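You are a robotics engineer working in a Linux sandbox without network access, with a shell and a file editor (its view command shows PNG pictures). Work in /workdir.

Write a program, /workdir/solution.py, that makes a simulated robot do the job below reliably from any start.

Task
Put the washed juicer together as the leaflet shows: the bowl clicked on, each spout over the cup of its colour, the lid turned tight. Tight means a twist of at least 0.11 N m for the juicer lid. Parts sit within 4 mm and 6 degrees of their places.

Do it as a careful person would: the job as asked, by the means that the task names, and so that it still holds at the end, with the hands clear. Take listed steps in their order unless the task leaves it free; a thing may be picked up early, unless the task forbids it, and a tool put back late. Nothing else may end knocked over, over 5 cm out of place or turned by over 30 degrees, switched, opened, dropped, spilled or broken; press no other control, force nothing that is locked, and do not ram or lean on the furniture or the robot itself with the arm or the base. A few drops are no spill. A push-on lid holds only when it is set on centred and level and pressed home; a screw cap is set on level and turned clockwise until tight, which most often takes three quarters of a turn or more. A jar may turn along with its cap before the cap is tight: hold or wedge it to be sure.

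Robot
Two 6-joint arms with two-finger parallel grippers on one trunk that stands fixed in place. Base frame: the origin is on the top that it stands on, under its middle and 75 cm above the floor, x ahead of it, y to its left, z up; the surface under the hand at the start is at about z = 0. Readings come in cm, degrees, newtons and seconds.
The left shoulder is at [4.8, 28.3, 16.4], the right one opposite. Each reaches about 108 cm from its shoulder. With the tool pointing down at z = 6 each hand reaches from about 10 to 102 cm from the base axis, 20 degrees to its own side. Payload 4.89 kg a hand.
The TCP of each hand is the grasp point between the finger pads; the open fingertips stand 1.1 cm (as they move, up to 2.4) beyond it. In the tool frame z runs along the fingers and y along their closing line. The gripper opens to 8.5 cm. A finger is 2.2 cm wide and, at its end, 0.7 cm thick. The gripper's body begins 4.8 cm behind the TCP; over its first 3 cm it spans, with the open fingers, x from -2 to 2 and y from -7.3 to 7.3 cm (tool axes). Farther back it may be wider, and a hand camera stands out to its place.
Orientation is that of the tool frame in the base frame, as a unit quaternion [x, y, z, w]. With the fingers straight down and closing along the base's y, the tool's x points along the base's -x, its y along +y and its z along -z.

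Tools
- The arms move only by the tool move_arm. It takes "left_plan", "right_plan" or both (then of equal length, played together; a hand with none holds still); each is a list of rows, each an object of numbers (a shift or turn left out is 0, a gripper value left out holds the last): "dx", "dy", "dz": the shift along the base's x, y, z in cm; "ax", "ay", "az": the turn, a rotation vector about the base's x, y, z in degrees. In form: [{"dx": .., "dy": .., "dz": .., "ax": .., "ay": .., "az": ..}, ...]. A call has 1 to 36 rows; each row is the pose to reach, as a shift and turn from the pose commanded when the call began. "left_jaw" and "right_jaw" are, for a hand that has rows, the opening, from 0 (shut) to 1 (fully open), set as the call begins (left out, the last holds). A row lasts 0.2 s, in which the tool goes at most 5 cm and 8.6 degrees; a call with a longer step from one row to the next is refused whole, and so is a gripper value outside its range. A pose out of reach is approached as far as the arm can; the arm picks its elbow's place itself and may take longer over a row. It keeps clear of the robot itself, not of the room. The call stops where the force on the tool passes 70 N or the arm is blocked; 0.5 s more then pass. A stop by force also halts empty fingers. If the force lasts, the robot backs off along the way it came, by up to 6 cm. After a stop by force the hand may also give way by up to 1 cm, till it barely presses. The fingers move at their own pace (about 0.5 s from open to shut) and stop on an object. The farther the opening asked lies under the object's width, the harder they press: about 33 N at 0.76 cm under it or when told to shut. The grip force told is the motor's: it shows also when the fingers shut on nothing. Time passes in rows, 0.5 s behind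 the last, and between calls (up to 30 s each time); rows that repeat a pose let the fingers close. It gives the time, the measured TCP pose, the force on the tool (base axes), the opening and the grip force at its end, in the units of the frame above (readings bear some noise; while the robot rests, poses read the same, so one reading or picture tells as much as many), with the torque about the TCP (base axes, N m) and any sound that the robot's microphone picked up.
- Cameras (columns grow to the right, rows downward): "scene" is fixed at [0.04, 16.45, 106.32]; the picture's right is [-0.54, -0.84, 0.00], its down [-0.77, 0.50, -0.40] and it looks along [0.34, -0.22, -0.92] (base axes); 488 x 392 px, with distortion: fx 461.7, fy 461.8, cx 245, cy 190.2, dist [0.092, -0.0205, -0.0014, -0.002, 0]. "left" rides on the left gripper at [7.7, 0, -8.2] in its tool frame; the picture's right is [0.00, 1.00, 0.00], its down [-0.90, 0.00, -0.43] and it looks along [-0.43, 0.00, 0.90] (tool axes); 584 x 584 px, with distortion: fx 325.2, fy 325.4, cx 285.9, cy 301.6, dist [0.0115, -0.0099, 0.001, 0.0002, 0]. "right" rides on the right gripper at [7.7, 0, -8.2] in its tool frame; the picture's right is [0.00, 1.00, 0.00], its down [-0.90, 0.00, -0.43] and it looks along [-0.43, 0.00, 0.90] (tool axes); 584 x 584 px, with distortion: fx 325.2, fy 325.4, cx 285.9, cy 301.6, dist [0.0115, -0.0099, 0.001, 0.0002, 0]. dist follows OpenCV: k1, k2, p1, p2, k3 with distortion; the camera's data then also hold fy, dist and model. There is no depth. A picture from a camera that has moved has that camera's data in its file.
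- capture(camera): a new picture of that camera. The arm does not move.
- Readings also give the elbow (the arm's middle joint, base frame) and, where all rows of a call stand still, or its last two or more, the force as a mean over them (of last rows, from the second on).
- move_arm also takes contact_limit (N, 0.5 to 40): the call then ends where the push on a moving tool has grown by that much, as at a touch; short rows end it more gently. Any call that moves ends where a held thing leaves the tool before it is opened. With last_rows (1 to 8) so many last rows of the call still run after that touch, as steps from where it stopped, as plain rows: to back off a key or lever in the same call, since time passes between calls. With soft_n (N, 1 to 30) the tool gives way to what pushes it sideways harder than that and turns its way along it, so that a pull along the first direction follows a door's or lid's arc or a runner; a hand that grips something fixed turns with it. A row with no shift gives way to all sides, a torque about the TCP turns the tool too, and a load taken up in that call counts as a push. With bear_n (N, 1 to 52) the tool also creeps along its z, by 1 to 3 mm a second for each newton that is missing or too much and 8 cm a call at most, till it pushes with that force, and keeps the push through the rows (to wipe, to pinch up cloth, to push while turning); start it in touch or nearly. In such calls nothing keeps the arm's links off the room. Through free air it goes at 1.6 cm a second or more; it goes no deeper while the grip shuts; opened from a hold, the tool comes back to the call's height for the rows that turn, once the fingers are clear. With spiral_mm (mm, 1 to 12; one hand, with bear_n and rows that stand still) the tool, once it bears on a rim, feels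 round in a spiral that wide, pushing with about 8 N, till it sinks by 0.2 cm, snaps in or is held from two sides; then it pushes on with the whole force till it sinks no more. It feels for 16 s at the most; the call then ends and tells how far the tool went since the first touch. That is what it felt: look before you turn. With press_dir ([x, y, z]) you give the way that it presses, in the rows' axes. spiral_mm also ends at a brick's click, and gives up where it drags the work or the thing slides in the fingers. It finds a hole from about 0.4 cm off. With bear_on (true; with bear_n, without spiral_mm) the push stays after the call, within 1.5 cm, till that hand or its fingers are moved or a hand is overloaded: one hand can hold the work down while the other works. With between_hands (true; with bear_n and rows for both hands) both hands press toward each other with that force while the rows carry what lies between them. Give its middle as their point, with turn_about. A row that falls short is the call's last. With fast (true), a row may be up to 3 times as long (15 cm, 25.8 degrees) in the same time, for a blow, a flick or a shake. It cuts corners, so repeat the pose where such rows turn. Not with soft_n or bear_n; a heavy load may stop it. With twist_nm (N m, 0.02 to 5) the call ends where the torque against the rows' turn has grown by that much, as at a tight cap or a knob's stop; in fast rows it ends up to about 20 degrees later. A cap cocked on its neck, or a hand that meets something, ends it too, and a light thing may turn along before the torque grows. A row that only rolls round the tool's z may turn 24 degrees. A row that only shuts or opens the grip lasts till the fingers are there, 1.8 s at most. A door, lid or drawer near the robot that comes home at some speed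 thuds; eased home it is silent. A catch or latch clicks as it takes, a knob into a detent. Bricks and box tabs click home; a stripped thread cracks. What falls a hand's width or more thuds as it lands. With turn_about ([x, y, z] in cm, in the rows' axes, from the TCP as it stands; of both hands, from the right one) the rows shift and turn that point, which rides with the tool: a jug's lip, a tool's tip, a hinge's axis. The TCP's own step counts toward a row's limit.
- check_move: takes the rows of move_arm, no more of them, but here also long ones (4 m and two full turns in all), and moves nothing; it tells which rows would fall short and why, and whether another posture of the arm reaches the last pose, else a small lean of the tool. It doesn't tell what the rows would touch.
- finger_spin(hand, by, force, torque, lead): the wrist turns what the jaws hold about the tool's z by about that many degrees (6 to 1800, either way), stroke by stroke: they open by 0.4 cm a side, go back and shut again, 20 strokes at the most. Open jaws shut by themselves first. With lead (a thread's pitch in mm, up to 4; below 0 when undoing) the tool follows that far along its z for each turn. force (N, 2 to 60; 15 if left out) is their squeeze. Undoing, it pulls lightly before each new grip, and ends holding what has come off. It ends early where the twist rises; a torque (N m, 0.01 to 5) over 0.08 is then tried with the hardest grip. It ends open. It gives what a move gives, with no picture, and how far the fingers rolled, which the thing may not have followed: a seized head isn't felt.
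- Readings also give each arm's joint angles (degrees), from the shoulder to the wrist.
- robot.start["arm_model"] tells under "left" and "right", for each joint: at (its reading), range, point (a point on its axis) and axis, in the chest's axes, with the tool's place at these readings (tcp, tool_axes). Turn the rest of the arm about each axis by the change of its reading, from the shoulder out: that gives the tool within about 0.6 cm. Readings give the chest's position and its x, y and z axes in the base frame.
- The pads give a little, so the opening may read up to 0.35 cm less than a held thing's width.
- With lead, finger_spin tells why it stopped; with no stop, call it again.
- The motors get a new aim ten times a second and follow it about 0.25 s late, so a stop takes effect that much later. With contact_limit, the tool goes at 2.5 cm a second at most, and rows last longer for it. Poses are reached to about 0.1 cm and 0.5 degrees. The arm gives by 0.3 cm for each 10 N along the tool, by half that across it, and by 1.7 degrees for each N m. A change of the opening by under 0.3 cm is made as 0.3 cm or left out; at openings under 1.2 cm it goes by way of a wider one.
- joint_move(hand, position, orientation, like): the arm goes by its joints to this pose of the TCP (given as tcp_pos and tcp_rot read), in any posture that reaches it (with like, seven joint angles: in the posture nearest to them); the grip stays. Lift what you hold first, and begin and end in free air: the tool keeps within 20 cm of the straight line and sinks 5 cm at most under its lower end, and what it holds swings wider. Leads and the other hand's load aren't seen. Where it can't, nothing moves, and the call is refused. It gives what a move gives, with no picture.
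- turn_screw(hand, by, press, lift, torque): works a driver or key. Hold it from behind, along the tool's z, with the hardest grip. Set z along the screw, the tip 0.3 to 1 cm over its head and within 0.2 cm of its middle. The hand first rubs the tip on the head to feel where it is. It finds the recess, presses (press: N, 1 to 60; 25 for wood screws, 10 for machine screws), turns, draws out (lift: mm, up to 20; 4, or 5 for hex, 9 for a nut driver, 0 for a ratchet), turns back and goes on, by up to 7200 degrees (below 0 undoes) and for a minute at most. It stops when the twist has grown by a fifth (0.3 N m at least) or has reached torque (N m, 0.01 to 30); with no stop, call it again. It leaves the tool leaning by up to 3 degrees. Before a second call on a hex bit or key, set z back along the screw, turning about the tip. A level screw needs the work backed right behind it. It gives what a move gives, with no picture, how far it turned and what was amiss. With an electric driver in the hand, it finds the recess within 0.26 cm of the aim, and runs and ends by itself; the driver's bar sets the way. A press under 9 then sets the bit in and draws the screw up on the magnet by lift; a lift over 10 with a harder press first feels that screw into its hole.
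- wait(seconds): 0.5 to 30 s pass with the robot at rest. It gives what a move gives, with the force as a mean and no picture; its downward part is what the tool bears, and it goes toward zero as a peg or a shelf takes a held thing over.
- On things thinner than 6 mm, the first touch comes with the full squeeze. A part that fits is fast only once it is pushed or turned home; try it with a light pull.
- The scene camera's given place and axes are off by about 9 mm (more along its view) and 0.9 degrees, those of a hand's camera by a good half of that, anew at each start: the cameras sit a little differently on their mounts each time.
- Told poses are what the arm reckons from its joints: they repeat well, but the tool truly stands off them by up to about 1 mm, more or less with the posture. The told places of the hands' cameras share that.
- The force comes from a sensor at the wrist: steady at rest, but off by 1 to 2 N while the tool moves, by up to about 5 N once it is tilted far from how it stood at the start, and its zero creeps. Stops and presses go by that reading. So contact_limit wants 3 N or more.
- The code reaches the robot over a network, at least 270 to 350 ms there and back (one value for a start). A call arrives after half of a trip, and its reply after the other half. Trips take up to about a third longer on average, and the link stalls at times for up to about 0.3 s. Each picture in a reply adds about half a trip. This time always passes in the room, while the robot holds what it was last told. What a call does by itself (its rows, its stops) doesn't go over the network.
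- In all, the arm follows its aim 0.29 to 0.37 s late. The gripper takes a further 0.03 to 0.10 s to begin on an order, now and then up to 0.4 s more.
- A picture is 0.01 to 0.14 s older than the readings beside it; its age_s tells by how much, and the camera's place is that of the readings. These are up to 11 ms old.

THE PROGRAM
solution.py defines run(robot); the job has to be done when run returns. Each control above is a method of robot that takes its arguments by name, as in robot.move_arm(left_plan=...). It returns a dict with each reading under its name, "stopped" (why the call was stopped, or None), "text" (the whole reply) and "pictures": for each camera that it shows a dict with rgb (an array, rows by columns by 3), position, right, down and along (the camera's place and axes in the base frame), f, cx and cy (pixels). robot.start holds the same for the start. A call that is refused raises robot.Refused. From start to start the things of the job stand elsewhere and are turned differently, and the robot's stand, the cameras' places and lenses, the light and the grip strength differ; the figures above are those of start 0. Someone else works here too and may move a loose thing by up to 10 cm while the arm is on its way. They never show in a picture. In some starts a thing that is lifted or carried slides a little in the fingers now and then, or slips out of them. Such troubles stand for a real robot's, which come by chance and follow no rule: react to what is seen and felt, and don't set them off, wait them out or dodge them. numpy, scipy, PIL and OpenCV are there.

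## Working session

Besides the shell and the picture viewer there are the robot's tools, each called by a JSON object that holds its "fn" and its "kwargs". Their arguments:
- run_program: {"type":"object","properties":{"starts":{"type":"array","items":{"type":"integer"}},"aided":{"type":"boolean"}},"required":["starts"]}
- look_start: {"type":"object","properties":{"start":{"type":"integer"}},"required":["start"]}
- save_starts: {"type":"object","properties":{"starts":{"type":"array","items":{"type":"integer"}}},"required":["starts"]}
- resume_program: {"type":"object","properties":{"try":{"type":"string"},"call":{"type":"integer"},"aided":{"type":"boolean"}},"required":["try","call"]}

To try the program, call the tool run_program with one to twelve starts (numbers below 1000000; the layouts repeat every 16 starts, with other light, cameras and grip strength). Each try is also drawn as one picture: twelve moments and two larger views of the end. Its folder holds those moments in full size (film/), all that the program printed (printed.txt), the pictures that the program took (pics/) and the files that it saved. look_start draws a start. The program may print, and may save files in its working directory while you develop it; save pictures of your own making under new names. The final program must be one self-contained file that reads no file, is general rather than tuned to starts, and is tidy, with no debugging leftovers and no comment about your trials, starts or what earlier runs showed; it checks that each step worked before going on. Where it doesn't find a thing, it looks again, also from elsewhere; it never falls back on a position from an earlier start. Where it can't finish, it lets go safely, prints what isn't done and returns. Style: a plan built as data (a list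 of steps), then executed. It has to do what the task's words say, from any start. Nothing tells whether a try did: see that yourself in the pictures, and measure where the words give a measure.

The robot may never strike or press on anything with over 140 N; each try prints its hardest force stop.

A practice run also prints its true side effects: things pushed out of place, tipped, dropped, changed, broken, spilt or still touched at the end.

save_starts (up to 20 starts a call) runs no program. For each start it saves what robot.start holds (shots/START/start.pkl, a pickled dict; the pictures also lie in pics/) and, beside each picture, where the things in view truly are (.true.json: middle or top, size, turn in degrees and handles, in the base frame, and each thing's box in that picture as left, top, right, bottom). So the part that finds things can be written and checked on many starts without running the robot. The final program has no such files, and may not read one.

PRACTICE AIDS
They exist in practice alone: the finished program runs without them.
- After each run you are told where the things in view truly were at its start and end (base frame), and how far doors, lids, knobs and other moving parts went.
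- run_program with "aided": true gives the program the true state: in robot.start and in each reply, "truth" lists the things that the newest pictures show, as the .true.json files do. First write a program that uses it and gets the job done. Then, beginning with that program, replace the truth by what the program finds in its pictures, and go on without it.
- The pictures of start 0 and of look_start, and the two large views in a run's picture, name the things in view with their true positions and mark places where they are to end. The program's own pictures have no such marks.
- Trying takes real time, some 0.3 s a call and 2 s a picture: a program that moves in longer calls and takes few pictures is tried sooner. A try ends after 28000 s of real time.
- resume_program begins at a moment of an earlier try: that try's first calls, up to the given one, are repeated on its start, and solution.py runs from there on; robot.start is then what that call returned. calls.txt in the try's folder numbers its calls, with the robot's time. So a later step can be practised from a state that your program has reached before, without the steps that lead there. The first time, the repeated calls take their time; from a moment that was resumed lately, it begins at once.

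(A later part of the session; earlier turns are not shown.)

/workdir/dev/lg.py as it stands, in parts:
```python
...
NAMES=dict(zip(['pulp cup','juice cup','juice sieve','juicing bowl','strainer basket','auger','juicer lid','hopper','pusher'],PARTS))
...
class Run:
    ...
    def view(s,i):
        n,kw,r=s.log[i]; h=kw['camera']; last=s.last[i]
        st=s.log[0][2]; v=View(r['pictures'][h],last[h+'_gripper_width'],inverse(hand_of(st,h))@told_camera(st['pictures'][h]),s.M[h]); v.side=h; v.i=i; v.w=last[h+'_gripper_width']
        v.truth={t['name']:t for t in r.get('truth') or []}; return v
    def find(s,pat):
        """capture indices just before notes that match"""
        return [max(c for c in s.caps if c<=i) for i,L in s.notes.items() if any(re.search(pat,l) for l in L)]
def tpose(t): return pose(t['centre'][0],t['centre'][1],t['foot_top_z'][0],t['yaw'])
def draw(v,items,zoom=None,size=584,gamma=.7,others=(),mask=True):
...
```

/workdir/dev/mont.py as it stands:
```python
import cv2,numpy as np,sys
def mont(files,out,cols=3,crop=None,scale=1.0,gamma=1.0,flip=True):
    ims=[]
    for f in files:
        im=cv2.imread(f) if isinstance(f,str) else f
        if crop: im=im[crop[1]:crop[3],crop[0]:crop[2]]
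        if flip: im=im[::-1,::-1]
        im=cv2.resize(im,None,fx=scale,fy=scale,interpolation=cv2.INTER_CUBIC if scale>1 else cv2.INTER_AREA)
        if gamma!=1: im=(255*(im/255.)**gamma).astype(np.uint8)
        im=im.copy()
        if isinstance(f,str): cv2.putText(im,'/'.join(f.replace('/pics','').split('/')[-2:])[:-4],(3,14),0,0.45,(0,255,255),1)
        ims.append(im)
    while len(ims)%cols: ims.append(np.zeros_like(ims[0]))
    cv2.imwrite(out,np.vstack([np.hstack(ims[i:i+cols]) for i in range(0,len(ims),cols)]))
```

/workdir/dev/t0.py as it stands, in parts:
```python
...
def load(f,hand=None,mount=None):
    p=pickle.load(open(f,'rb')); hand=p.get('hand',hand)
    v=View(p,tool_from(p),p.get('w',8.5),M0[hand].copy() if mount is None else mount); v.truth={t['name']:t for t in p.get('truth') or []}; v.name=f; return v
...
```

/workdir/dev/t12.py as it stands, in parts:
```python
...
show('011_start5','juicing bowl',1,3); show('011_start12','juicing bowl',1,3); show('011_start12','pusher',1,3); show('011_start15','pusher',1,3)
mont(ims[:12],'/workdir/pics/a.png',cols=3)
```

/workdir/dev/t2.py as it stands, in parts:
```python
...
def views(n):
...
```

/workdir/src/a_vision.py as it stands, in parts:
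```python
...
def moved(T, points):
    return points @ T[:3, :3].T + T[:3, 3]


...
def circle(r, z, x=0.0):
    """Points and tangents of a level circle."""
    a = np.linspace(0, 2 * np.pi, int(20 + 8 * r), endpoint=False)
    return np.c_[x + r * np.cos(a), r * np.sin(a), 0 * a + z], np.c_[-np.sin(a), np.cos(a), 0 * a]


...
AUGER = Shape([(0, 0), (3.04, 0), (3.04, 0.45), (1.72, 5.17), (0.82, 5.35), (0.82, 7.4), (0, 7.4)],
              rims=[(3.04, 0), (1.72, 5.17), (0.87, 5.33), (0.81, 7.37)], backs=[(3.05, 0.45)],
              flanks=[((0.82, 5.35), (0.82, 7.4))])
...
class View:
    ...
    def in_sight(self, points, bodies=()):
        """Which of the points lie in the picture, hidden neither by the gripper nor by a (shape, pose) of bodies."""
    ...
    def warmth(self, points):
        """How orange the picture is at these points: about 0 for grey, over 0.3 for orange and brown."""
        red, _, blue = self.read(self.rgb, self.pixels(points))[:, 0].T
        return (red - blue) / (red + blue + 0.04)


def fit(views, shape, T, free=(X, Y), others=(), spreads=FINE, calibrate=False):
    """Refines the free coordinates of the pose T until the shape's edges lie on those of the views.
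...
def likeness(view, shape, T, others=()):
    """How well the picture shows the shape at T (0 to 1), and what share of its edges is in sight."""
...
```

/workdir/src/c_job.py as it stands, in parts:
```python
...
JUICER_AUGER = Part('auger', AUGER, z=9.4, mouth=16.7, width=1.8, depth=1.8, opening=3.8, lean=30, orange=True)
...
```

```bash
cd /workdir; grep -il leant runs/012_*/printed.txt; ls runs/012_start16; for s in 011_start5 012_start16 012_start20 012_start23 012_start26 012_start18; do echo == $s; n=$(grep -n 'lowered lid' runs/$s/trace.txt | tail -1 | cut -d: -f1); sed -n "$((n-2)),$((n+14))p" runs/$s/trace.txt | cut -c1-220; done
```

```text
calls.txt
film
film.png
log.pkl
pics
printed.txt
solution.py
trace.txt
== 011_start5
222 t=406.5 r p=[27.9, 8.86, 24.02] yaw=-3.4 F=[-0.2, -0.2, -1.2] T=[0.03, -0.02, 0.0] w=4.47 {'contact_limit': 4} 
223 t=408.8 r p=[27.87, 8.88, 23.4] yaw=-3.4 F=[3.4, 1.7, -2.8] T=[-0.01, -0.02, 0.02] w=4.47 {'contact_limit': 4} stopped in row 8 (right hand): the force on the tool changed by as much as was asked; the commanded pose 
   # lowered lid True 0.04 [0.06 0.03]
224 capture 
   # bottom True
225 t=411.8 r p=[27.87, 8.88, 23.4] yaw=-3.4 F=[-0.1, -0.2, 0.1] T=[0.01, 0.0, 0.0] w=6.61 {'right_jaw': 0.78} 
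226 t=413.3 r p=[31.74, 8.59, 28.09] yaw=-3.5 F=[-0.1, -0.2, -0.3] T=[0.01, -0.02, -0.01] w=6.61 {} 
227 capture 
   # reconsider 0.89 0.9 [-0.06  0.    0.02  0.    0.69  0.04]
   # check lid 0.89 [-1.000e-02  2.000e-02  1.505e+01 -0.000e+00  0.000e+00  0.000e+00]
228 t=418.6 r p=[27.84, 8.86, 25.88] yaw=115.3 F=[-0.1, 0.2, 0.1] T=[-0.03, -0.01, 0.0] w=6.61 {'right_jaw': 0.78} 
229 t=420.9 r p=[27.86, 8.88, 23.32] yaw=114.8 F=[-0.3, -0.3, 0.3] T=[0.04, -0.03, 0.0] w=6.61 {'contact_limit': 5} 
230 t=422.9 r p=[27.82, 8.89, 23.39] yaw=114.7 F=[-0.7, -0.6, 0.3] T=[0.03, -0.04, 0.0] w=4.47 {'right_jaw': 0.0} heard: pop
231 t=425.8 r p=[27.82, 8.94, 23.3] yaw=55.1 F=[-2.9, -0.9, 4.7] T=[-0.07, 0.08, 0.01] w=4.47 {'bear_n': 6, 'twist_nm': 0.06} 
232 t=428.7 r p=[27.81, 8.91, 23.18] yaw=-5.0 F=[-2.4, 1.4, 4.4] T=[-0.02, 0.15, 0.02] w=4.47 {'bear_n': 6, 'twist_nm': 0.06} 
233 t=431.4 r p=[27.81, 8.89, 23.1] yaw=-49.2 F=[-0.6, -2.0, 0.6] T=[-0.13, 0.04, -0.04] w=4.47 {'bear_n': 6, 'twist_nm': 0.06} stopped in row 10 (right hand): the torque grew by the amount asked; the commanded pose is n
234 t=433.1 r p=[27.73, 8.98, 23.09] yaw=-53.0 F=[-4.2, -2.0, 11.4] T=[-0.12, 0.13, 0.08] w=4.47 {'bear_n': 12} 
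== 012_start16
182 t=349.0 r p=[33.6, -4.04, 24.08] yaw=-5.5 F=[0.0, 0.0, -0.9] T=[0.02, -0.02, 0.02] w=4.49 {'contact_limit': 4} 
183 t=351.4 r p=[33.57, -3.96, 23.45] yaw=-5.5 F=[1.8, 1.4, -0.2] T=[-0.12, -0.07, 0.0] w=4.49 {'contact_limit': 4} stopped in row 7 (right hand): the force on the tool changed by as much as was asked; the commanded pose
   # lowered lid True 0.08 [0.02 0.06] 4.49
184 t=353.4 r p=[33.52, -4.04, 23.44] yaw=-5.5 F=[0.1, -0.3, 0.0] T=[0.06, -0.02, 0.01] w=6.6 {'right_jaw': 0.78} 
185 t=355.1 r p=[37.49, -4.39, 28.09] yaw=-6.0 F=[0.1, -0.2, 0.2] T=[0.04, -0.01, 0.02] w=6.6 {} 
186 capture 
   # reconsider 0.73 0.73 [ 0.06 -0.    0.04  0.   -0.62 -0.05]
   # check lid 0.73 [ 0.05 -0.02 15.05  0.    0.    0.  ]
187 t=360.7 r p=[33.5, -4.0, 25.81] yaw=115.0 F=[0.1, -0.1, 0.1] T=[0.03, -0.02, 0.01] w=6.6 {'right_jaw': 0.78} 
188 t=363.0 r p=[33.63, -4.04, 23.39] yaw=115.0 F=[0.4, 0.6, -0.1] T=[-0.04, 0.04, 0.01] w=6.6 {'contact_limit': 5} 
189 t=365.0 r p=[33.59, -4.05, 23.4] yaw=115.3 F=[-1.1, -1.8, -0.2] T=[-0.17, 0.09, -0.01] w=4.49 {'right_jaw': 0.0} heard: pop
190 t=369.6 r p=[33.52, -3.98, 23.32] yaw=55.2 F=[-3.6, -0.1, 5.3] T=[0.04, 0.25, 0.04] w=4.49 {'bear_n': 6, 'twist_nm': 0.06} 
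191 t=372.7 r p=[33.57, -3.93, 23.32] yaw=-4.6 F=[-3.7, 0.7, 4.4] T=[-0.13, 0.02, 0.03] w=4.49 {'bear_n': 6, 'twist_nm': 0.06} 
192 t=375.4 r p=[33.56, -3.93, 23.3] yaw=-48.9 F=[-2.2, -0.3, 0.7] T=[0.01, -0.13, -0.07] w=4.49 {'bear_n': 6, 'twist_nm': 0.06} stopped in row 10 (right hand): the torque grew by the amount asked; the commanded pose is 
193 t=377.3 r p=[33.58, -3.83, 23.15] yaw=-52.5 F=[-3.3, -0.7, 12.0] T=[-0.16, 0.06, 0.17] w=4.49 {'bear_n': 12} 
   # twist 0.16
194 t=379.2 r p=[33.58, -3.83, 23.14] yaw=-56.1 F=[-3.7, 2.5, 11.9] T=[-0.05, 0.06, 0.17] w=4.49 {'bear_n': 12} 
== 012_start20
190 t=345.0 r p=[42.75, -2.72, 23.93] yaw=4.4 F=[-0.9, -1.0, -0.4] T=[0.15, -0.12, 0.02] w=4.49 {'contact_limit': 4} 
191 t=347.1 r p=[42.6, -2.85, 23.46] yaw=4.4 F=[-2.0, -5.5, -0.3] T=[0.26, 0.02, 0.02] w=4.49 {'contact_limit': 4} stopped in row 6 (right hand): the force on the tool changed by as much as was asked; the commanded pose 
   # lowered lid True 0.2 [-0.14 -0.15] 4.49
192 t=349.4 r p=[42.6, -2.86, 23.46] yaw=4.4 F=[0.4, -1.4, 0.8] T=[0.2, 0.07, 0.02] w=6.65 {'right_jaw': 0.78} 
193 t=351.2 r p=[46.74, -2.29, 28.01] yaw=4.4 F=[-1.0, -1.2, 0.4] T=[0.17, -0.15, 0.01] w=6.6 {} 
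194 capture 
   # reconsider 0.84 0.85 [ 0.06  0.02  0.05 -0.   -0.68  0.2 ]
   # check lid 0.84 [ 0.02  0.   15.05 -0.    0.    0.  ]
195 t=356.3 r p=[42.52, -2.68, 25.94] yaw=115.0 F=[-1.1, -0.5, 0.9] T=[0.07, -0.16, 0.02] w=6.65 {'right_jaw': 0.78} 
196 t=358.6 r p=[42.63, -2.64, 23.33] yaw=114.9 F=[-1.5, -0.7, 1.1] T=[0.1, -0.21, 0.03] w=6.65 {'contact_limit': 5} 
197 t=360.5 r p=[42.61, -2.67, 23.47] yaw=114.9 F=[-4.2, -3.1, 3.0] T=[0.24, -0.11, 0.01] w=4.44 {'right_jaw': 0.0} heard: pop
198 t=363.4 r p=[42.64, -2.72, 23.37] yaw=55.2 F=[-2.2, -2.7, 7.3] T=[0.15, -0.01, 0.04] w=4.44 {'bear_n': 6, 'twist_nm': 0.06} 
199 t=366.4 r p=[42.66, -2.78, 23.25] yaw=-4.8 F=[-2.0, -5.1, 4.3] T=[-0.11, -0.06, 0.05] w=4.44 {'bear_n': 6, 'twist_nm': 0.06} 
200 t=369.0 r p=[42.64, -2.82, 23.2] yaw=-49.0 F=[-1.1, -3.6, 0.3] T=[0.28, -0.1, -0.05] w=4.44 {'bear_n': 6, 'twist_nm': 0.06} stopped in row 9 (right hand): the torque grew by the amount asked; the commanded pose is no
201 t=370.6 r p=[42.63, -2.83, 23.16] yaw=-52.3 F=[-2.3, -4.5, 12.0] T=[0.18, 0.08, 0.16] w=4.44 {'bear_n': 12} 
   # twist 0.13
202 t=372.4 r p=[42.63, -2.84, 23.15] yaw=-56.6 F=[-3.5, -3.4, 11.7] T=[0.05, -0.07, 0.22] w=4.44 {'bear_n': 12} 
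== 012_start23
181 t=333.4 r p=[33.68, 3.65, 24.05] yaw=6.4 F=[0.4, -1.1, -0.9] T=[0.16, 0.06, -0.01] w=4.49 {'contact_limit': 4} 
182 t=335.8 r p=[33.74, 3.54, 23.39] yaw=6.4 F=[1.4, -1.1, -2.9] T=[0.17, 0.18, -0.03] w=4.49 {'contact_limit': 4} stopped in row 7 (right hand): the force on the tool changed by as much as was asked; the commanded pose 
   # lowered lid True 0.02 [ 0.07 -0.05] 4.49
183 t=337.7 r p=[33.7, 3.62, 23.4] yaw=6.0 F=[1.0, -1.2, -0.1] T=[0.17, 0.17, -0.01] w=6.6 {'right_jaw': 0.78} 
184 t=339.2 r p=[37.66, 3.94, 28.04] yaw=6.0 F=[0.3, -0.2, 0.5] T=[0.02, 0.04, 0.0] w=6.6 {} 
185 capture 
   # reconsider 0.9 0.9 [-0.11  0.04  0.03  0.    1.09  0.42]
   # check lid 0.9 [-2.000e-02 -1.000e-02  1.505e+01 -0.000e+00  0.000e+00  0.000e+00]
186 t=344.3 r p=[33.71, 3.61, 25.83] yaw=115.1 F=[-0.3, -0.5, 0.0] T=[0.07, -0.03, 0.0] w=6.6 {'right_jaw': 0.78} 
187 t=346.6 r p=[33.72, 3.64, 23.42] yaw=115.1 F=[0.0, -0.4, -0.1] T=[0.04, 0.01, 0.0] w=6.6 {'contact_limit': 5} 
188 t=348.7 r p=[33.71, 3.57, 23.48] yaw=115.1 F=[-1.1, -0.9, 3.3] T=[0.08, 0.03, -0.01] w=4.39 {'right_jaw': 0.0} heard: pop
189 t=351.6 r p=[33.71, 3.61, 23.35] yaw=55.3 F=[-1.8, -1.1, 4.7] T=[0.07, 0.01, 0.02] w=4.39 {'bear_n': 6, 'twist_nm': 0.06} 
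190 t=354.5 r p=[33.77, 3.52, 23.26] yaw=-4.9 F=[-1.2, -2.1, 5.4] T=[-0.08, 0.01, 0.01] w=4.39 {'bear_n': 6, 'twist_nm': 0.06} 
191 t=357.3 r p=[33.76, 3.55, 23.18] yaw=-52.3 F=[2.0, -1.1, -0.2] T=[0.05, 0.04, -0.04] w=4.36 {'bear_n': 6, 'twist_nm': 0.06} stopped in row 9 (right hand): the torque grew by the amount asked; the commanded pose is no
192 t=359.1 r p=[33.71, 3.55, 23.16] yaw=-55.8 F=[-1.9, -3.8, 12.8] T=[0.04, 0.06, 0.14] w=4.36 {'bear_n': 12} 
   # twist 0.14
193 t=360.8 r p=[33.69, 3.53, 23.18] yaw=-59.9 F=[-1.6, -4.0, 12.5] T=[0.01, 0.05, 0.16] w=4.36 {'bear_n': 12} 
== 012_start26
365 t=709.2 r p=[32.11, 14.02, 24.09] yaw=4.7 F=[-0.1, -0.1, -0.7] T=[0.03, -0.04, 0.04] w=4.48 {'contact_limit': 4} 
366 t=711.9 r p=[32.05, 14.04, 23.46] yaw=4.7 F=[0.1, 0.0, 0.4] T=[0.1, -0.04, 0.04] w=4.48 {'contact_limit': 4} stopped in row 9 (right hand): the force on the tool changed by as much as was asked; the commanded pose no
   # lowered lid True 0.03 [0.01 0.03] 4.48
367 t=713.9 r p=[32.05, 14.04, 23.46] yaw=4.7 F=[0.0, -0.4, 0.0] T=[0.06, -0.01, 0.04] w=6.62 {'right_jaw': 0.78} 
368 t=715.5 r p=[36.02, 14.32, 28.1] yaw=4.7 F=[-0.4, -0.3, -0.2] T=[0.06, -0.07, 0.02] w=6.62 {} 
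369 capture 
   # reconsider 0.89 0.89 [ 0.06  0.    0.04 -0.   -0.63  0.02]
   # check lid 0.89 [ 0.02  0.   15.05  0.    0.    0.  ]
370 t=720.6 r p=[32.02, 13.98, 25.8] yaw=114.7 F=[-0.1, 0.1, -0.1] T=[0.01, -0.04, 0.04] w=6.62 {'right_jaw': 0.78} 
371 t=723.0 r p=[32.07, 13.98, 23.35] yaw=115.1 F=[-0.1, -0.2, 0.5] T=[0.03, -0.04, 0.02] w=6.62 {'contact_limit': 5} 
372 t=725.0 r p=[32.05, 14.0, 23.39] yaw=115.1 F=[-0.2, -0.7, 0.0] T=[0.02, 0.04, 0.03] w=4.44 {'right_jaw': 0.0} heard: pop
373 t=728.0 r p=[31.98, 14.04, 23.31] yaw=55.2 F=[-1.4, -0.2, 4.1] T=[-0.03, -0.04, 0.05] w=4.44 {'bear_n': 6, 'twist_nm': 0.06} 
374 t=731.2 r p=[32.01, 14.09, 23.21] yaw=-4.9 F=[-2.1, 1.5, 4.6] T=[-0.04, -0.03, -0.01] w=4.44 {'bear_n': 6, 'twist_nm': 0.06} 
375 t=733.8 r p=[32.04, 14.05, 23.14] yaw=-46.3 F=[-1.2, -1.1, 0.4] T=[-0.09, 0.01, -0.03] w=4.44 {'bear_n': 6, 'twist_nm': 0.06} stopped in row 8 (right hand): the torque grew by the amount asked; the commanded pose is 
376 t=735.6 r p=[31.99, 14.1, 23.12] yaw=-49.8 F=[-3.8, 0.0, 11.2] T=[-0.11, 0.1, 0.11] w=4.44 {'bear_n': 12} 
   # twist 0.09
377 t=737.4 r p=[32.01, 14.15, 23.11] yaw=-53.9 F=[-4.5, -0.2, 12.8] T=[-0.14, 0.08, 0.17] w=4.44 {'bear_n': 12} 
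== 012_start18
195 t=371.5 r p=[25.08, 4.23, 24.1] yaw=-4.1 F=[0.9, -0.9, -0.6] T=[0.11, 0.11, 0.02] w=4.48 {'contact_limit': 4} 
196 t=374.1 r p=[25.08, 4.13, 23.37] yaw=-4.1 F=[0.0, -2.1, 0.5] T=[0.09, 0.1, 0.03] w=4.48 {'contact_limit': 4} stopped in row 8 (right hand): the force on the tool changed by as much as was asked; the commanded pose no
   # lowered lid True 0.0 [-0.   -0.08] 4.48
197 t=376.1 r p=[25.12, 4.19, 23.36] yaw=-4.6 F=[0.5, -0.5, 0.3] T=[0.07, 0.06, 0.01] w=6.61 {'right_jaw': 0.78} 
198 t=377.8 r p=[28.98, 3.91, 28.09] yaw=-4.6 F=[0.5, -0.7, 0.6] T=[0.07, 0.06, 0.0] w=6.61 {} 
199 capture 
   # reconsider 0.84 0.85 [ 0.03  0.02 -0.02 -0.   -0.33  0.16]
   # check lid 0.84 [ 2.000e-02  1.000e-02  1.505e+01 -0.000e+00  0.000e+00  0.000e+00]
200 t=383.2 r p=[25.08, 4.21, 25.85] yaw=115.0 F=[1.1, -0.6, 0.7] T=[0.07, 0.14, 0.01] w=6.61 {'right_jaw': 0.78} 
201 t=385.7 r p=[25.08, 4.18, 23.35] yaw=115.0 F=[0.6, -0.5, 0.4] T=[0.07, 0.08, 0.01] w=6.61 {'contact_limit': 5} 
202 t=387.7 r p=[25.04, 4.16, 23.37] yaw=115.0 F=[0.2, -0.5, 0.7] T=[0.05, 0.03, 0.0] w=4.48 {'right_jaw': 0.0} 
203 t=390.8 r p=[25.09, 4.17, 23.29] yaw=55.2 F=[0.2, -1.4, 5.3] T=[-0.02, 0.17, 0.05] w=4.48 {'bear_n': 6, 'twist_nm': 0.06} 
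204 t=393.8 r p=[25.1, 4.15, 23.17] yaw=-4.6 F=[0.5, -5.9, 5.0] T=[0.12, 0.12, 0.05] w=4.48 {'bear_n': 6, 'twist_nm': 0.06} 
205 t=396.6 r p=[25.08, 4.11, 23.09] yaw=-52.9 F=[0.8, -1.8, 0.7] T=[0.13, 0.17, -0.12] w=4.48 {'bear_n': 6, 'twist_nm': 0.06} stopped in row 10 (right hand): the torque grew by the amount asked; the commanded pose is no
206 t=398.5 r p=[25.08, 4.11, 23.08] yaw=-55.5 F=[-0.9, -3.1, 12.5] T=[-0.06, 0.17, 0.18] w=4.48 {'bear_n': 12} 
   # twist 0.17
207 t=400.3 r p=[25.08, 4.11, 23.07] yaw=-59.6 F=[-0.2, -2.4, 10.5] T=[-0.07, 0.19, 0.22] w=4.48 {'bear_n': 12} 
```

```bash
cd /workdir; python3 - <<'E'
import pickle
log=pickle.load(open('runs/012_start16/log.pkl','rb'))
for i,(n,kw,r) in enumerate(log):
    if isinstance(r,dict) and 'heard' in r: print(i,n,repr(r['heard']), [l for l in r['text'].split('\n') if 'heard' in l])
print([k for k in log[-1][2]])
E
cat runs/012_start16/printed.txt | tail -30
```

```text
121 move_arm 'snap' ['heard: snap']
189 move_arm 'pop' ['heard: pop']
['stopped', 'text', 'clock', 'left_tcp_pos', 'left_tcp_rot', 'left_force', 'left_torque', 'left_gripper_width', 'left_grip_force', 'left_joint angles', 'left_elbow', 'right_tcp_pos', 'right_tcp_rot', 'right_force', 'right_torque', 'right_gripper_width', 'right_grip_force', 'right_joint angles', 'right_elbow', "right joints allow a turn about the tool's z of", 'chest position', 'chest axes', 'truth', 'pictures']
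Trouble: the pusher does not go onto its place.
Trouble: the pusher does not go onto its place.
The juicer is put together.
```

```bash
cd /workdir; grep -h '# grip lid' runs/01[12]_*/trace.txt | cut -c1-80; for s in 012_start38 012_start26; do grep '# hits' runs/$s/trace.txt | head -3 | cut -c1-700; done; python3 - <<'E'
import pickle
log=pickle.load(open('runs/012_start16/log.pkl','rb'))
for i in (187,190,191,192,196): print(log[i][2]["right joints allow a turn about the tool's z of"], log[i][2]['right_joint angles'])
E
```

```text
   # grip lid right 4.37 0 0 [0, 0] 2
   # grip lid right 3.63 0 0 [0, 180] 2
   # grip lid right 3.71 0 0 [0, 180] 2
   # grip lid right 3.95 0 0 [0, 180] 2
   # grip lid right 4.11 0 0 [0, 195] 2
   # grip lid right 3.64 0 0 [0, 90] 2
   # grip lid right 3.54 0 0 [0, 345] 2
   # grip lid right 4.09 0 0 [0, 165] 2
   # grip lid right 4.16 0 0 [0, 30] 2
   # grip lid right 4.26 0 0 [0, 30] 2
   # grip lid right 4.1 0 0 [0, 15] 2
   # grip lid right 3.94 0 0 [0, 180] 2
   # grip lid right 3.88 0 0 [0, 165] 2
   # grip lid right 3.55 0 0 [0, 270] 2
   # grip lid right 4.89 0 0 [0, 15] 2
   # grip lid right 3.87 0 0 [0, 15] 2
   # grip lid right 3.71 0 0 [0, 30] 2
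   # grip lid right 2.87 0 0 [0, 0] 2
   # hits [('juice cup', 0.72, [26.8, -3.4, 0.1]), ('bowl', 0.58, [39.1, 44.4, 0.5]), ('lid', 0.64, [38.0, -14.8, 0.4]), ('lid', 0.44, [38.1, 12.4, -0.1]), ('hopper', 0.81, [22.5, 46.2, 0.4]), ('pusher', 0.69, [18.3, 31.4, 0.4])]
   # hits [('hopper', 0.81, [22.5, 46.2, 0.4]), ('juice cup', 0.72, [26.8, -3.4, 0.1]), ('pusher', 0.69, [18.3, 31.4, 0.4]), ('lid', 0.64, [38.0, -14.8, 0.4]), ('bowl', 0.58, [39.1, 44.4, 0.5]), ('pulp cup', 0.51, [40.7, -29.1, 0.4]), ('juice cup', 0.61, [26.9, -3.5, 0.1]), ('sieve', 0.68, [32.5, -28.4, 0.4]), ('strainer basket', 0.58, [20.3, -27.3, 0.4]), ('lid', 0.58, [38.1, -14.8, 0.5])]
   # hits [('hopper', 0.81, [22.5, 46.2, 0.4]), ('pusher', 0.69, [18.3, 31.4, 0.4]), ('lid', 0.64, [38.0, -14.8, 0.4]), ('lid', 0.64, [38.0, -14.7, 0.4]), ('lid', 0.46, [38.3, 12.2, 0.1]), ('hopper', 0.8, [22.5, 46.2, 0.5]), ('pusher', 0.69, [18.3, 31.4, 0.4])]
   # hits [('juice cup', 0.61, [27.9, -12.5, 0.6]), ('sieve', 0.66, [41.8, 12.3, -0.2]), ('sieve', 0.66, [41.8, 12.3, -0.2]), ('bowl', 0.62, [43.4, 37.3, 0.3]), ('bowl', 0.45, [32.1, 14.0, 0.6]), ('lid', 0.66, [42.8, -16.1, 0.5]), ('lid', 0.45, [31.9, 13.9, -0.3]), ('hopper', 0.83, [22.8, 42.3, 0.4]), ('pusher', 0.74, [23.4, 31.4, 0.3])]
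   # hits [('hopper', 0.83, [22.8, 42.3, 0.4]), ('pusher', 0.74, [23.4, 31.4, 0.3]), ('lid', 0.66, [42.8, -16.1, 0.5]), ('bowl', 0.62, [43.4, 37.3, 0.3]), ('juice cup', 0.61, [27.9, -12.5, 0.6]), ('pulp cup', 0.66, [45.7, -30.4, 0.4]), ('juice cup', 0.78, [28.0, -12.6, 0.4]), ('sieve', 0.83, [36.5, -28.9, 0.4]), ('strainer basket', 0.79, [25.3, -28.7, 0.4]), ('lid', 0.73, [43.0, -16.1, 0.4])]
   # hits [('hopper', 0.83, [22.8, 42.3, 0.4]), ('pusher', 0.74, [23.4, 31.4, 0.3]), ('lid', 0.73, [43.0, -16.1, 0.4]), ('lid', 0.65, [42.9, -16.1, 0.4]), ('hopper', 0.83, [22.8, 42.3, 0.4]), ('pusher', 0.75, [23.4, 31.3, 0.3])]
[250.0, -90.0] [37.5, -4.5, 0.0, 107.4, 103.0, 90.0, -77.6]
[190.0, -150.0] [37.4, -3.4, 0.0, 110.1, 106.6, 89.7, -17.8]
[130.0, -210.0] [37.6, -3.3, 0.0, 110.0, 106.7, 90.1, 42.2]
[80.0, -260.0] [37.7, -3.1, 0.0, 109.8, 106.4, 90.2, 86.6]
[70.0, -270.0] [37.6, -3.1, 0.0, 110.1, 106.9, 89.9, 101.3]
```

```bash
cd /workdir/dev; cat > t25.py <<'E'
from lg import *
import glob
ims=[]
for d in sorted(glob.glob('/workdir/runs/01[012]_*')):
    R=Run(d); hs=R.find('^hits')
    k=R.caps.index(hs[0]); views=[R.view(i) for i in R.caps[k-3:k+1]]
    t=[v.truth['auger'] for v in views if 'auger' in v.truth][0]
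    T0=tpose(t); part=JUICER_AUGER
    T,found=fit(views,AUGER,T0,(X,Y,Z))
    sc,sh=np.array([likeness(v,AUGER,T) for v in views]).T
    rim = np.vstack([circle(0.95 * r, z)[0] for r, z in part.shape.section if r and z == part.shape.height])
    print(d[-11:],T0[:3,3],T[:3,3]-T0[:3,3],'found %.2f'%found,sc,sh,'score %.2f'%((found+sc@sh/max(sh.sum(),1.5))/2),'warm',np.array([np.median(v.warmth(moved(T,rim))) for v in views]))
    if d.endswith(('38','26')): ims+=[draw(v,[(AUGER,T)],zoom=2.5,size=400) for v in views]
cv2.imwrite('/workdir/pics/a.png',np.vstack([np.hstack(ims[:4]),np.hstack(ims[4:])]))
E
python3 t25.py
```

```text
010_start12 [27.3 24.9  0.4] [ 0.13  0.03 -0.01] found 0.54 [0.65 0.74 0.64 0.59] [1. 1. 1. 1.] score 0.60 warm [0.37 0.41 0.38 0.23]
010_start15 [27.1 25.4  0.4] [-0.02  0.11  0.25] found 0.53 [0.66 0.7  0.63 0.61] [1. 1. 1. 1.] score 0.59 warm [0.37 0.39 0.36 0.27]
/010_start3 [31.7 20.3  0.4] [-0.04 -0.04 -0.01] found 0.54 [0.67 0.58 0.56 0.58] [1. 1. 1. 1.] score 0.57 warm [0.39 0.37 0.32 0.18]
/010_start5 [27.3 29.9  0.4] [ 0.18  0.04 -0.08] found 0.52 [0.64 0.71 0.72 0.57] [1. 1. 1. 1.] score 0.59 warm [0.28 0.36 0.37 0.35]
/010_start6 [27.3 29.9  0.4] [ 0.04  0.09 -0.07] found 0.55 [0.64 0.7  0.72 0.59] [1. 1. 1. 1.] score 0.61 warm [0.28 0.37 0.38 0.38]
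/010_start8 [32.3 14.9  0.4] [ 0.   -0.08  0.01] found 0.49 [0.61 0.6  0.54 0.57] [1.   1.   1.   0.71] score 0.54 warm [0.36 0.36 0.17 0.  ]
011_start12 [27.3 24.9  0.4] [ 0.13  0.03 -0.  ] found 0.54 [0.64 0.74 0.62 0.59] [1. 1. 1. 1.] score 0.59 warm [0.37 0.4  0.39 0.24]
011_start15 [27.1 25.4  0.4] [-0.    0.12  0.26] found 0.52 [0.64 0.69 0.63 0.63] [1. 1. 1. 1.] score 0.58 warm [0.36 0.39 0.38 0.3 ]
/011_start3 [31.7 20.3  0.4] [-0.04 -0.05 -0.  ] found 0.54 [0.65 0.61 0.6  0.6 ] [1. 1. 1. 1.] score 0.58 warm [0.38 0.37 0.31 0.17]
/011_start5 [27.3 29.9  0.4] [ 0.21  0.02 -0.05] found 0.53 [0.62 0.71 0.69 0.6 ] [1. 1. 1. 1.] score 0.60 warm [0.26 0.36 0.38 0.36]
/011_start6 [27.3 29.9  0.4] [ 0.02  0.05 -0.  ] found 0.56 [0.66 0.73 0.68 0.61] [1. 1. 1. 1.] score 0.61 warm [0.28 0.37 0.37 0.37]
/011_start8 [32.3 14.9  0.4] [-0.   -0.08  0.01] found 0.49 [0.61 0.58 0.55 0.57] [1.   1.   1.   0.75] score 0.54 warm [0.37 0.34 0.17 0.01]
012_start16 [32.4 20.7  0.4] [ 0.   -0.08 -0.03] found 0.57 [0.66 0.62 0.58 0.55] [1. 1. 1. 1.] score 0.59 warm [0.32 0.32 0.38 0.16]
012_start17 [32.3 19.9  0.4] [-0.14 -0.06  0.08] found 0.48 [0.67 0.6  0.58 0.57] [1. 1. 1. 1.] score 0.54 warm [0.37 0.33 0.36 0.16]
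012_start18 [27.9 25.   0.4] [-0.08  0.06  0.03] found 0.52 [0.64 0.71 0.66 0.62] [1. 1. 1. 1.] score 0.59 warm [0.39 0.42 0.42 0.36]
012_start20 [32.3 14.9  0.4] [ 0.02  0.14 -0.02] found 0.59 [0.64 0.62 0.59 0.57] [1. 1. 1. 1.] score 0.60 warm [0.38 0.38 0.27 0.14]
012_start21 [27.3 29.9  0.4] [0.03 0.09 0.04] found 0.58 [0.64 0.71 0.8  0.69] [1. 1. 1. 1.] score 0.64 warm [0.28 0.35 0.35 0.34]
012_start23 [32.3 24.9  0.4] [ 0.03  0.03 -0.08] found 0.45 [0.59 0.55 0.62 0.57] [1. 1. 1. 1.] score 0.51 warm [0.29 0.29 0.35 0.18]
012_start25 [33.3 25.   0.4] [-0.11  0.04  0.02] found 0.55 [0.68 0.6  0.69 0.62] [1. 1. 1. 1.] score 0.60 warm [0.27 0.29 0.35 0.23]
012_start26 [32.3 29.9  0.4] [ 0.07 -0.08 -0.04] found 0.55 [0.63 0.64 0.66 0.62] [1. 1. 1. 1.] score 0.59 warm [0.18 0.3  0.31 0.28]
012_start27 [31.4 15.5  0.4] [ 0.08 -0.04 -0.  ] found 0.54 [0.65 0.64 0.57 0.56] [1. 1. 1. 1.] score 0.57 warm [0.36 0.32 0.29 0.11]
012_start29 [32.3 19.9  0.4] [-0.11  0.02 -0.  ] found 0.49 [0.63 0.6  0.61 0.59] [1. 1. 1. 1.] score 0.55 warm [0.35 0.32 0.38 0.15]
012_start30 [32.3 24.9  0.4] [-0.03 -0.09 -0.07] found 0.49 [0.57 0.63 0.63 0.55] [1. 1. 1. 1.] score 0.54 warm [0.35 0.35 0.37 0.28]
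012_start38 [27.3 29.9  0.4] [-0.06 -0.03  0.14] found 0.52 [0.64 0.67 0.75 0.62] [1. 1. 1. 1.] score 0.60 warm [0.16 0.33 0.33 0.32]
```

View /workdir/pics/a.png

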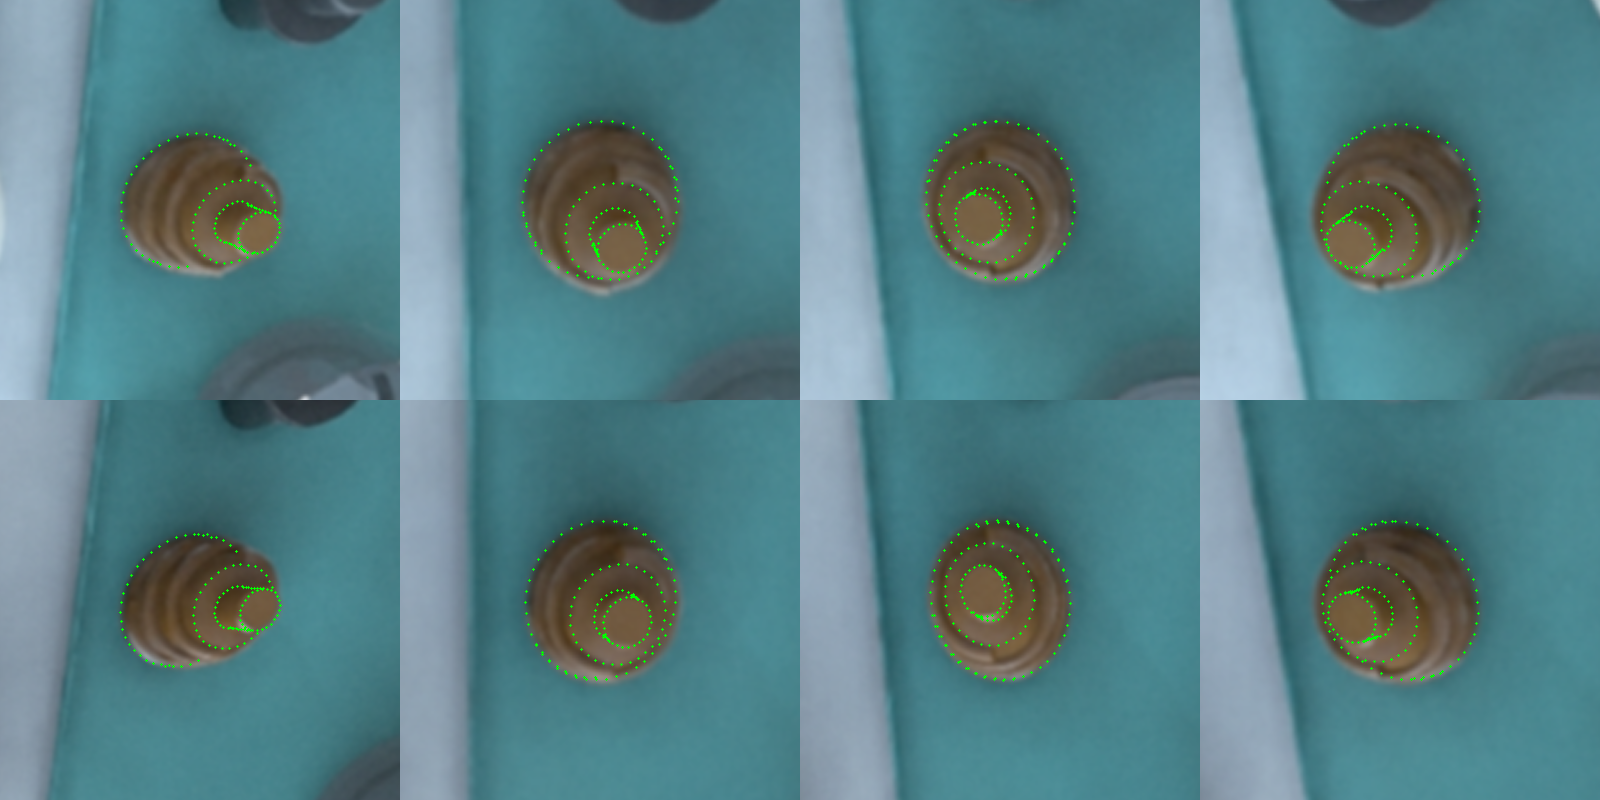

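```bash
cd /workdir/dev; cat > t26.py <<'E'
from lg import *
import glob
res={}
for d in sorted(glob.glob('/workdir/runs/01[02]_*')):
    R=Run(d); hs=R.find('^hits')
    for h in hs[:2]:
        k=R.caps.index(h); views=[R.view(i) for i in R.caps[k-3:k+1]]
        tr={}
        for v in views: tr.update(v.truth)
        for n,part in NAMES.items():
            if n not in tr: continue
            T0=tpose(tr[n])
            if (T0[1,3]>0)!=(views[0].side=='left') and abs(T0[1,3])>8: continue
            T,found=fit(views,part.shape,T0,(X,Y,Z))
            sc,sh=np.array([likeness(v,part.shape,T) for v in views]).T
            out=[]
            for f in (0.95,0.9,0.6):
                rim = moved(T,np.vstack([circle(f * r, z)[0] for r, z in part.shape.section if r and z == part.shape.height]))
                out.append(np.median(np.concatenate([v.warmth(rim)[v.in_sight(rim)] for v in views])))
            res.setdefault(n,[]).append(out+[(found+sc@sh/max(sh.sum(),1.5))/2])
for n,L in res.items():
    L=np.array(L); print(n,len(L),'min',L.min(0),'max',L.max(0))
E
python3 t26.py
```

```text
juicing bowl 18 min [-0.2  -0.22 -0.21  0.57] max [-0.06 -0.07 -0.06  0.68]
auger 18 min [0.28 0.29 0.34 0.51] max [0.4  0.42 0.48 0.64]
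hopper 18 min [-0.09 -0.09 -0.1   0.74] max [-0.01 -0.01 -0.01  0.86]
pusher 18 min [-0.16 -0.17 -0.17  0.55] max [-0.08 -0.08 -0.09  0.74]
pulp cup 18 min [-0.16 -0.16 -0.18  0.51] max [-0.03 -0.03 -0.02  0.7 ]
juice cup 22 min [0.47 0.61 0.65 0.61] max [0.61 0.74 0.81 0.83]
juice sieve 18 min [-0.18 -0.17 -0.17  0.67] max [-0.08 -0.07 -0.06  0.85]
strainer basket 18 min [-0.24 -0.34 -0.39  0.59] max [-0.11 -0.2  -0.24  0.79]
juicer lid 18 min [-0.21 -0.22 -0.27  0.58] max [-0.1  -0.1  -0.12  0.81]
```

```bash
cd /workdir/dev; cat t22.py t23.py t24.py; n=$(grep -n 'did not come up' ../runs/012_start20/trace.txt | cut -d: -f1); sed -n "$((n-12)),$((n+3))p" ../runs/012_start20/trace.txt | cut -c1-250
```

```text
from lg import *
name=sys.argv[1]; p=NAMES[name]
for d in sys.argv[3:]:
  r=Run(d); on=False; k=0
  print('==',d,'base',coordinates(r.base['left'])[[0,1]],coordinates(r.base['right'])[[0,1]],[t['centre'] for t in r.log[0][2]['truth'] if t['name']=='juicer base'],r.M['left'],r.M['right'])
  for i,(n,kw,x) in enumerate(r.log):
    N=r.notes.get(i,[])
    if any(l.startswith('grip ') for l in N): on=any(l.startswith('grip '+p.name) for l in N)
    if not on or not N or k>=int(sys.argv[2]): continue
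    k+=1
    t=[t for t in (x.get('truth') or []) if t['name']==name] if isinstance(x,dict) else []
    s=''
    if n=='capture': s=str(coordinates(r.view(i).hand).round(1))
    if t: s+=f" {t[0]['centre']} tilt {t[0]['tilt']}"
    print(i,re.sub(' +',' ',s+' '+'; '.join(l[:75] for l in N if not l.startswith('juicer'))))
# collect all carries: views + truth in the hand frame
from lg import *
out=[]
for d in sorted(glob.glob('/workdir/runs/01[2-9]_*'))+sorted(glob.glob('/workdir/runs/011_*')):
  r=Run(d); cur=None
  for i,(n,kw,x) in enumerate(r.log):
    if cur and cur.get('on') and n=='capture':
        v=r.view(i); t=v.truth.get(cur['name'])
        if abs(v.w-cur['p'].width)<.45 and t and v.side==cur['side']:
            cur['v'].append((i,moved(inverse(v.hand),np.array(t['centre'],float)),t['tilt'],wrapped(t['yaw']-yaw_of(v.hand))))
    if cur and not cur.get('on') and n=='capture':
        v=r.view(i); t=v.truth.get(cur['name'])
        if t: cur['pre']=(i,moved(inverse(v.hand),np.array(t['centre'],float)),t['tilt'],wrapped(t['yaw']-yaw_of(v.hand)))
    for l in r.notes.get(i,[]):
      m=re.match(r'grip (.*) (left|right) \S+ (\d+) (-?\d) \[(\d+),',l)
      if m:
        cur=dict(d=d[-11:].split('/')[-1],p=[p for p in PARTS if p.name==m[1]][0],v=[],side=m[2],g=(int(m[5]),int(m[3]),int(m[4]))); cur['name']=[k for k,p in NAMES.items() if p is cur['p']][0]; out.append(cur)
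      if l.startswith('shut'): cur['on']=1
      if l.startswith(('lowered','Trouble')) and cur: cur['on']=0; cur=None
out=[c for c in out if c['v']]
print(len(out))
for c in out:
    D=[(v[1]-c['pre'][1]) for v in c['v']]
    big=max(abs(x[[0,2]]).max() for x in D)>.27 or max(v[2] for v in c['v'])>3 or max(abs(wrapped(v[3]-c['pre'][3])) for v in c['v'])>3
    if big: print(c['d'],c['p'].name,c['g'],' '.join(f"{v[0]}:{x.round(1)} t{v[2]} y{wrapped(v[3]-c['pre'][3]):.0f}" for v,x in zip(c['v'],D)))
    c['p']=c['p'].name
pickle.dump(out,open('/tmp/carries.pkl','wb'))
from lg import *
C=[c for c in pickle.load(open('/tmp/carries.pkl','rb')) if c['p']=='pusher' and c['d'] in('012_start20','012_start29','012_start16','012_start21')]
ims=[]; seen=set()
for c in C:
    if c['d'] in seen: continue
    seen.add(c['d']); r=Run(c['d']); H=inverse(JUICER_PUSHER.grip(*c['g']))
    v=r.view(c['v'][0][0]); v=v.within(v.hand)
    ims+= [draw(v,[(PUSHER,H)],zoom=1.3,size=450,gamma=.5,mask=False)]
    a=draw(v,[(PUSHER,H)],zoom=1.3,size=450,gamma=.5,mask=False,others=[(Shape([(0,0),(6,0),(6,12),(0,12)],rims=[]),H@pose(z=-2))]); ims.append(a)
cv2.imwrite('../pics/a.png',np.vstack([np.hstack(ims[0::2]),np.hstack(ims[1::2])]))
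213 check_move every row is in reach
   # grip hopper left 5.86 0 -1 [0, 15] 2
214 t=393.5 l p=[27.05, 27.68, 8.14] yaw=-0.1 F=[-1.4, -1.8, -0.3] T=[0.27, -0.2, 0.0] w=1.48 {'left_jaw': 0.18} 
215 capture 
   # confirm hopper 0.85 [27.15 32.14  0.45  0.    0.    0.  ] [ 0.02 -0.01]
216 t=395.2 l p=[27.18, 27.83, 8.18] yaw=0.3 F=[-0.9, -1.2, -0.4] T=[0.19, -0.12, 0.01] w=1.48 {} 
217 t=397.7 l p=[27.22, 27.77, 5.29] yaw=-0.1 F=[0.5, -0.6, -0.4] T=[0.11, 0.09, 0.01] w=1.48 {'contact_limit': 5} 
218 capture 
   # confirm hopper 0.8 [27.13 32.16  0.42  0.    0.    0.  ] [-0.02  0.01]
219 t=400.1 l p=[27.21, 27.76, 5.3] yaw=-0.1 F=[0.3, -1.0, 0.5] T=[0.24, 0.07, 0.01] w=0.41 {'left_jaw': 0.0} 
   # shut 0.41
220 t=402.2 l p=[27.11, 27.74, 8.24] yaw=-0.1 F=[-0.5, -0.9, -1.6] T=[0.15, -0.07, -0.01] w=0.0 {'contact_limit': 15} stopped in row 6 (left hand): the held thing left the tool; the commanded pose is now the measured one
## Trouble: the hopper did not come up.
221 t=404.2 l p=[27.11, 27.74, 8.23] yaw=-0.1 F=[-0.2, -1.1, -1.4] T=[0.16, -0.04, 0.0] w=1.48 {'left_jaw': 0.18} 
222 t=408.3 l p=[45.63, -2.69, 38.19] yaw=-0.1 F=[-0.2, -1.1, -0.6] T=[0.16, -0.02, 0.0] w=1.48 {} 
223 capture 
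```

```bash
cd /workdir; for d in runs/01[12]_*; do awk '/# grip hopper/{g=$0; f=1} f&&/# shut/{printf "%s %s ", substr(g,17), $3; getline; print substr($0, index($0,"w="), 7); f=0}' $d/trace.txt; done; grep -h -c 'left the tool' runs/0*/trace.txt | tr '\n' ' '; cd dev; python3 - <<'E'
from lg import *
r=Run('012_start20')
for i in range(215,240):
    n,kw,x=r.log[i]
    if isinstance(x,dict) and n=='capture':
        t=[t for t in x.get('truth') or [] if t['name']=='hopper']
        if t: print(i,t[0]['centre'],t[0]['tilt'],t[0]['yaw'])
print(r.log[220][2]['text'][:900])
E
```

```text
 left 7.02 0 -1 [60, 0] 5 0.31 w=60.0 
 left 9.42 10 -1 [330, 180] 23 0.43 w=-30.1
 left 10.0 20 -1 [0, 180] 23 0.4 w=-0.2 
 left 7.96 10 -1 [0, 180] 9 0.43 w=0.1 F
 left 9.69 20 -1 [0, 195] 23 0.23 w=0.3 F
 left 5.99 0 -1 [0, 90] 2 0.4 w=0.2 F
 left 5.52 0 -1 [0, 345] 2 0.2 w=0.3 F
 left 6.55 0 -1 [30, 165] 2 0.28 w=30.1 
 left 6.12 0 -1 [30, 30] 3 0.34 w=30.0 
 left 5.86 0 -1 [0, 15] 2 0.41 w=-0.1 
 left 5.78 0 -1 [0, 15] 2 0.48 w=0.3 F
 left 8.01 10 -1 [0, 180] 3 0.43 w=0.2 F
 left 6.98 0 -1 [45, 165] 3 0.2 w=45.0 
 left 7.05 0 -1 [45, 270] 3 0.32 w=45.0 
 left 8.55 20 -1 [0, 15] 11 0.37 w=-0.3 
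 left 5.28 0 -1 [0, 15] 2 0.16 w=0.1 F
 left 5.55 0 -1 [0, 30] 2 0.14 w=-0.0 
 left 11.01 20 -1 [0, 0] 14 0.49 w=0.2 F
0 0 0 0 0 0 0 0 0 0 0 0 0 0 0 0 0 0 0 1 0 0 0 0 0 0 0 0 215 [27.1, 32.0, 2.1] 0 -113.0
218 [27.1, 32.0, 2.1] 0 -113.0
223 [27.2, 31.5, 2.1] 0 -118.0
225 [27.2, 31.5, 2.1] 0 -118.0
227 [27.2, 31.5, 2.1] 0 -118.0
229 [27.2, 31.5, 2.1] 0 -118.0
233 [27.2, 31.5, 2.1] 0 -118.0
236 [27.2, 31.5, 2.1] 0 -118.0
clock: 402.2
left_tcp_pos: [27.11, 27.74, 8.24]
left_tcp_rot: [0.001, 1.0, -0.002, 0.0]
left_force: [-0.5, -0.9, -1.6]
left_torque: [0.15, -0.07, -0.01]
left_gripper_width: 0.0
left_grip_force: 26.6
left_joint angles: [2.1, -30.9, 0.0, 152.3, 121.4, 89.8, 2.0]
left_elbow: [-15.79, 42.11, 52.9]
right_tcp_pos: [32.93, -41.01, 36.03]
right_tcp_rot: [0.001, 1.0, -0.003, 0.002]
right_force: [-1.0, -0.8, -0.5]
right_torque: [0.13, -0.12, 0.01]
right_gripper_width: 6.56
right_grip_force: 0.1
right_joint angles: [-27.5, -35.7, 0.0, 112.0, 76.7, 90.2, -27.4]
right_elbow: [-15.69, -29.89, 50.9]
left joints allow a turn about the tool's z of: [170.0, -170.0]
chest position: [0.02, 0.01, 16.38]
chest axes: [[1.0, 0.0, 0.0], [0.0, 1.0, 0.0], [0.0, 0.0, 1.0]]
stopped in row 6 (left hand): the held thing left the tool; the commanded pose is now the measured one
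```

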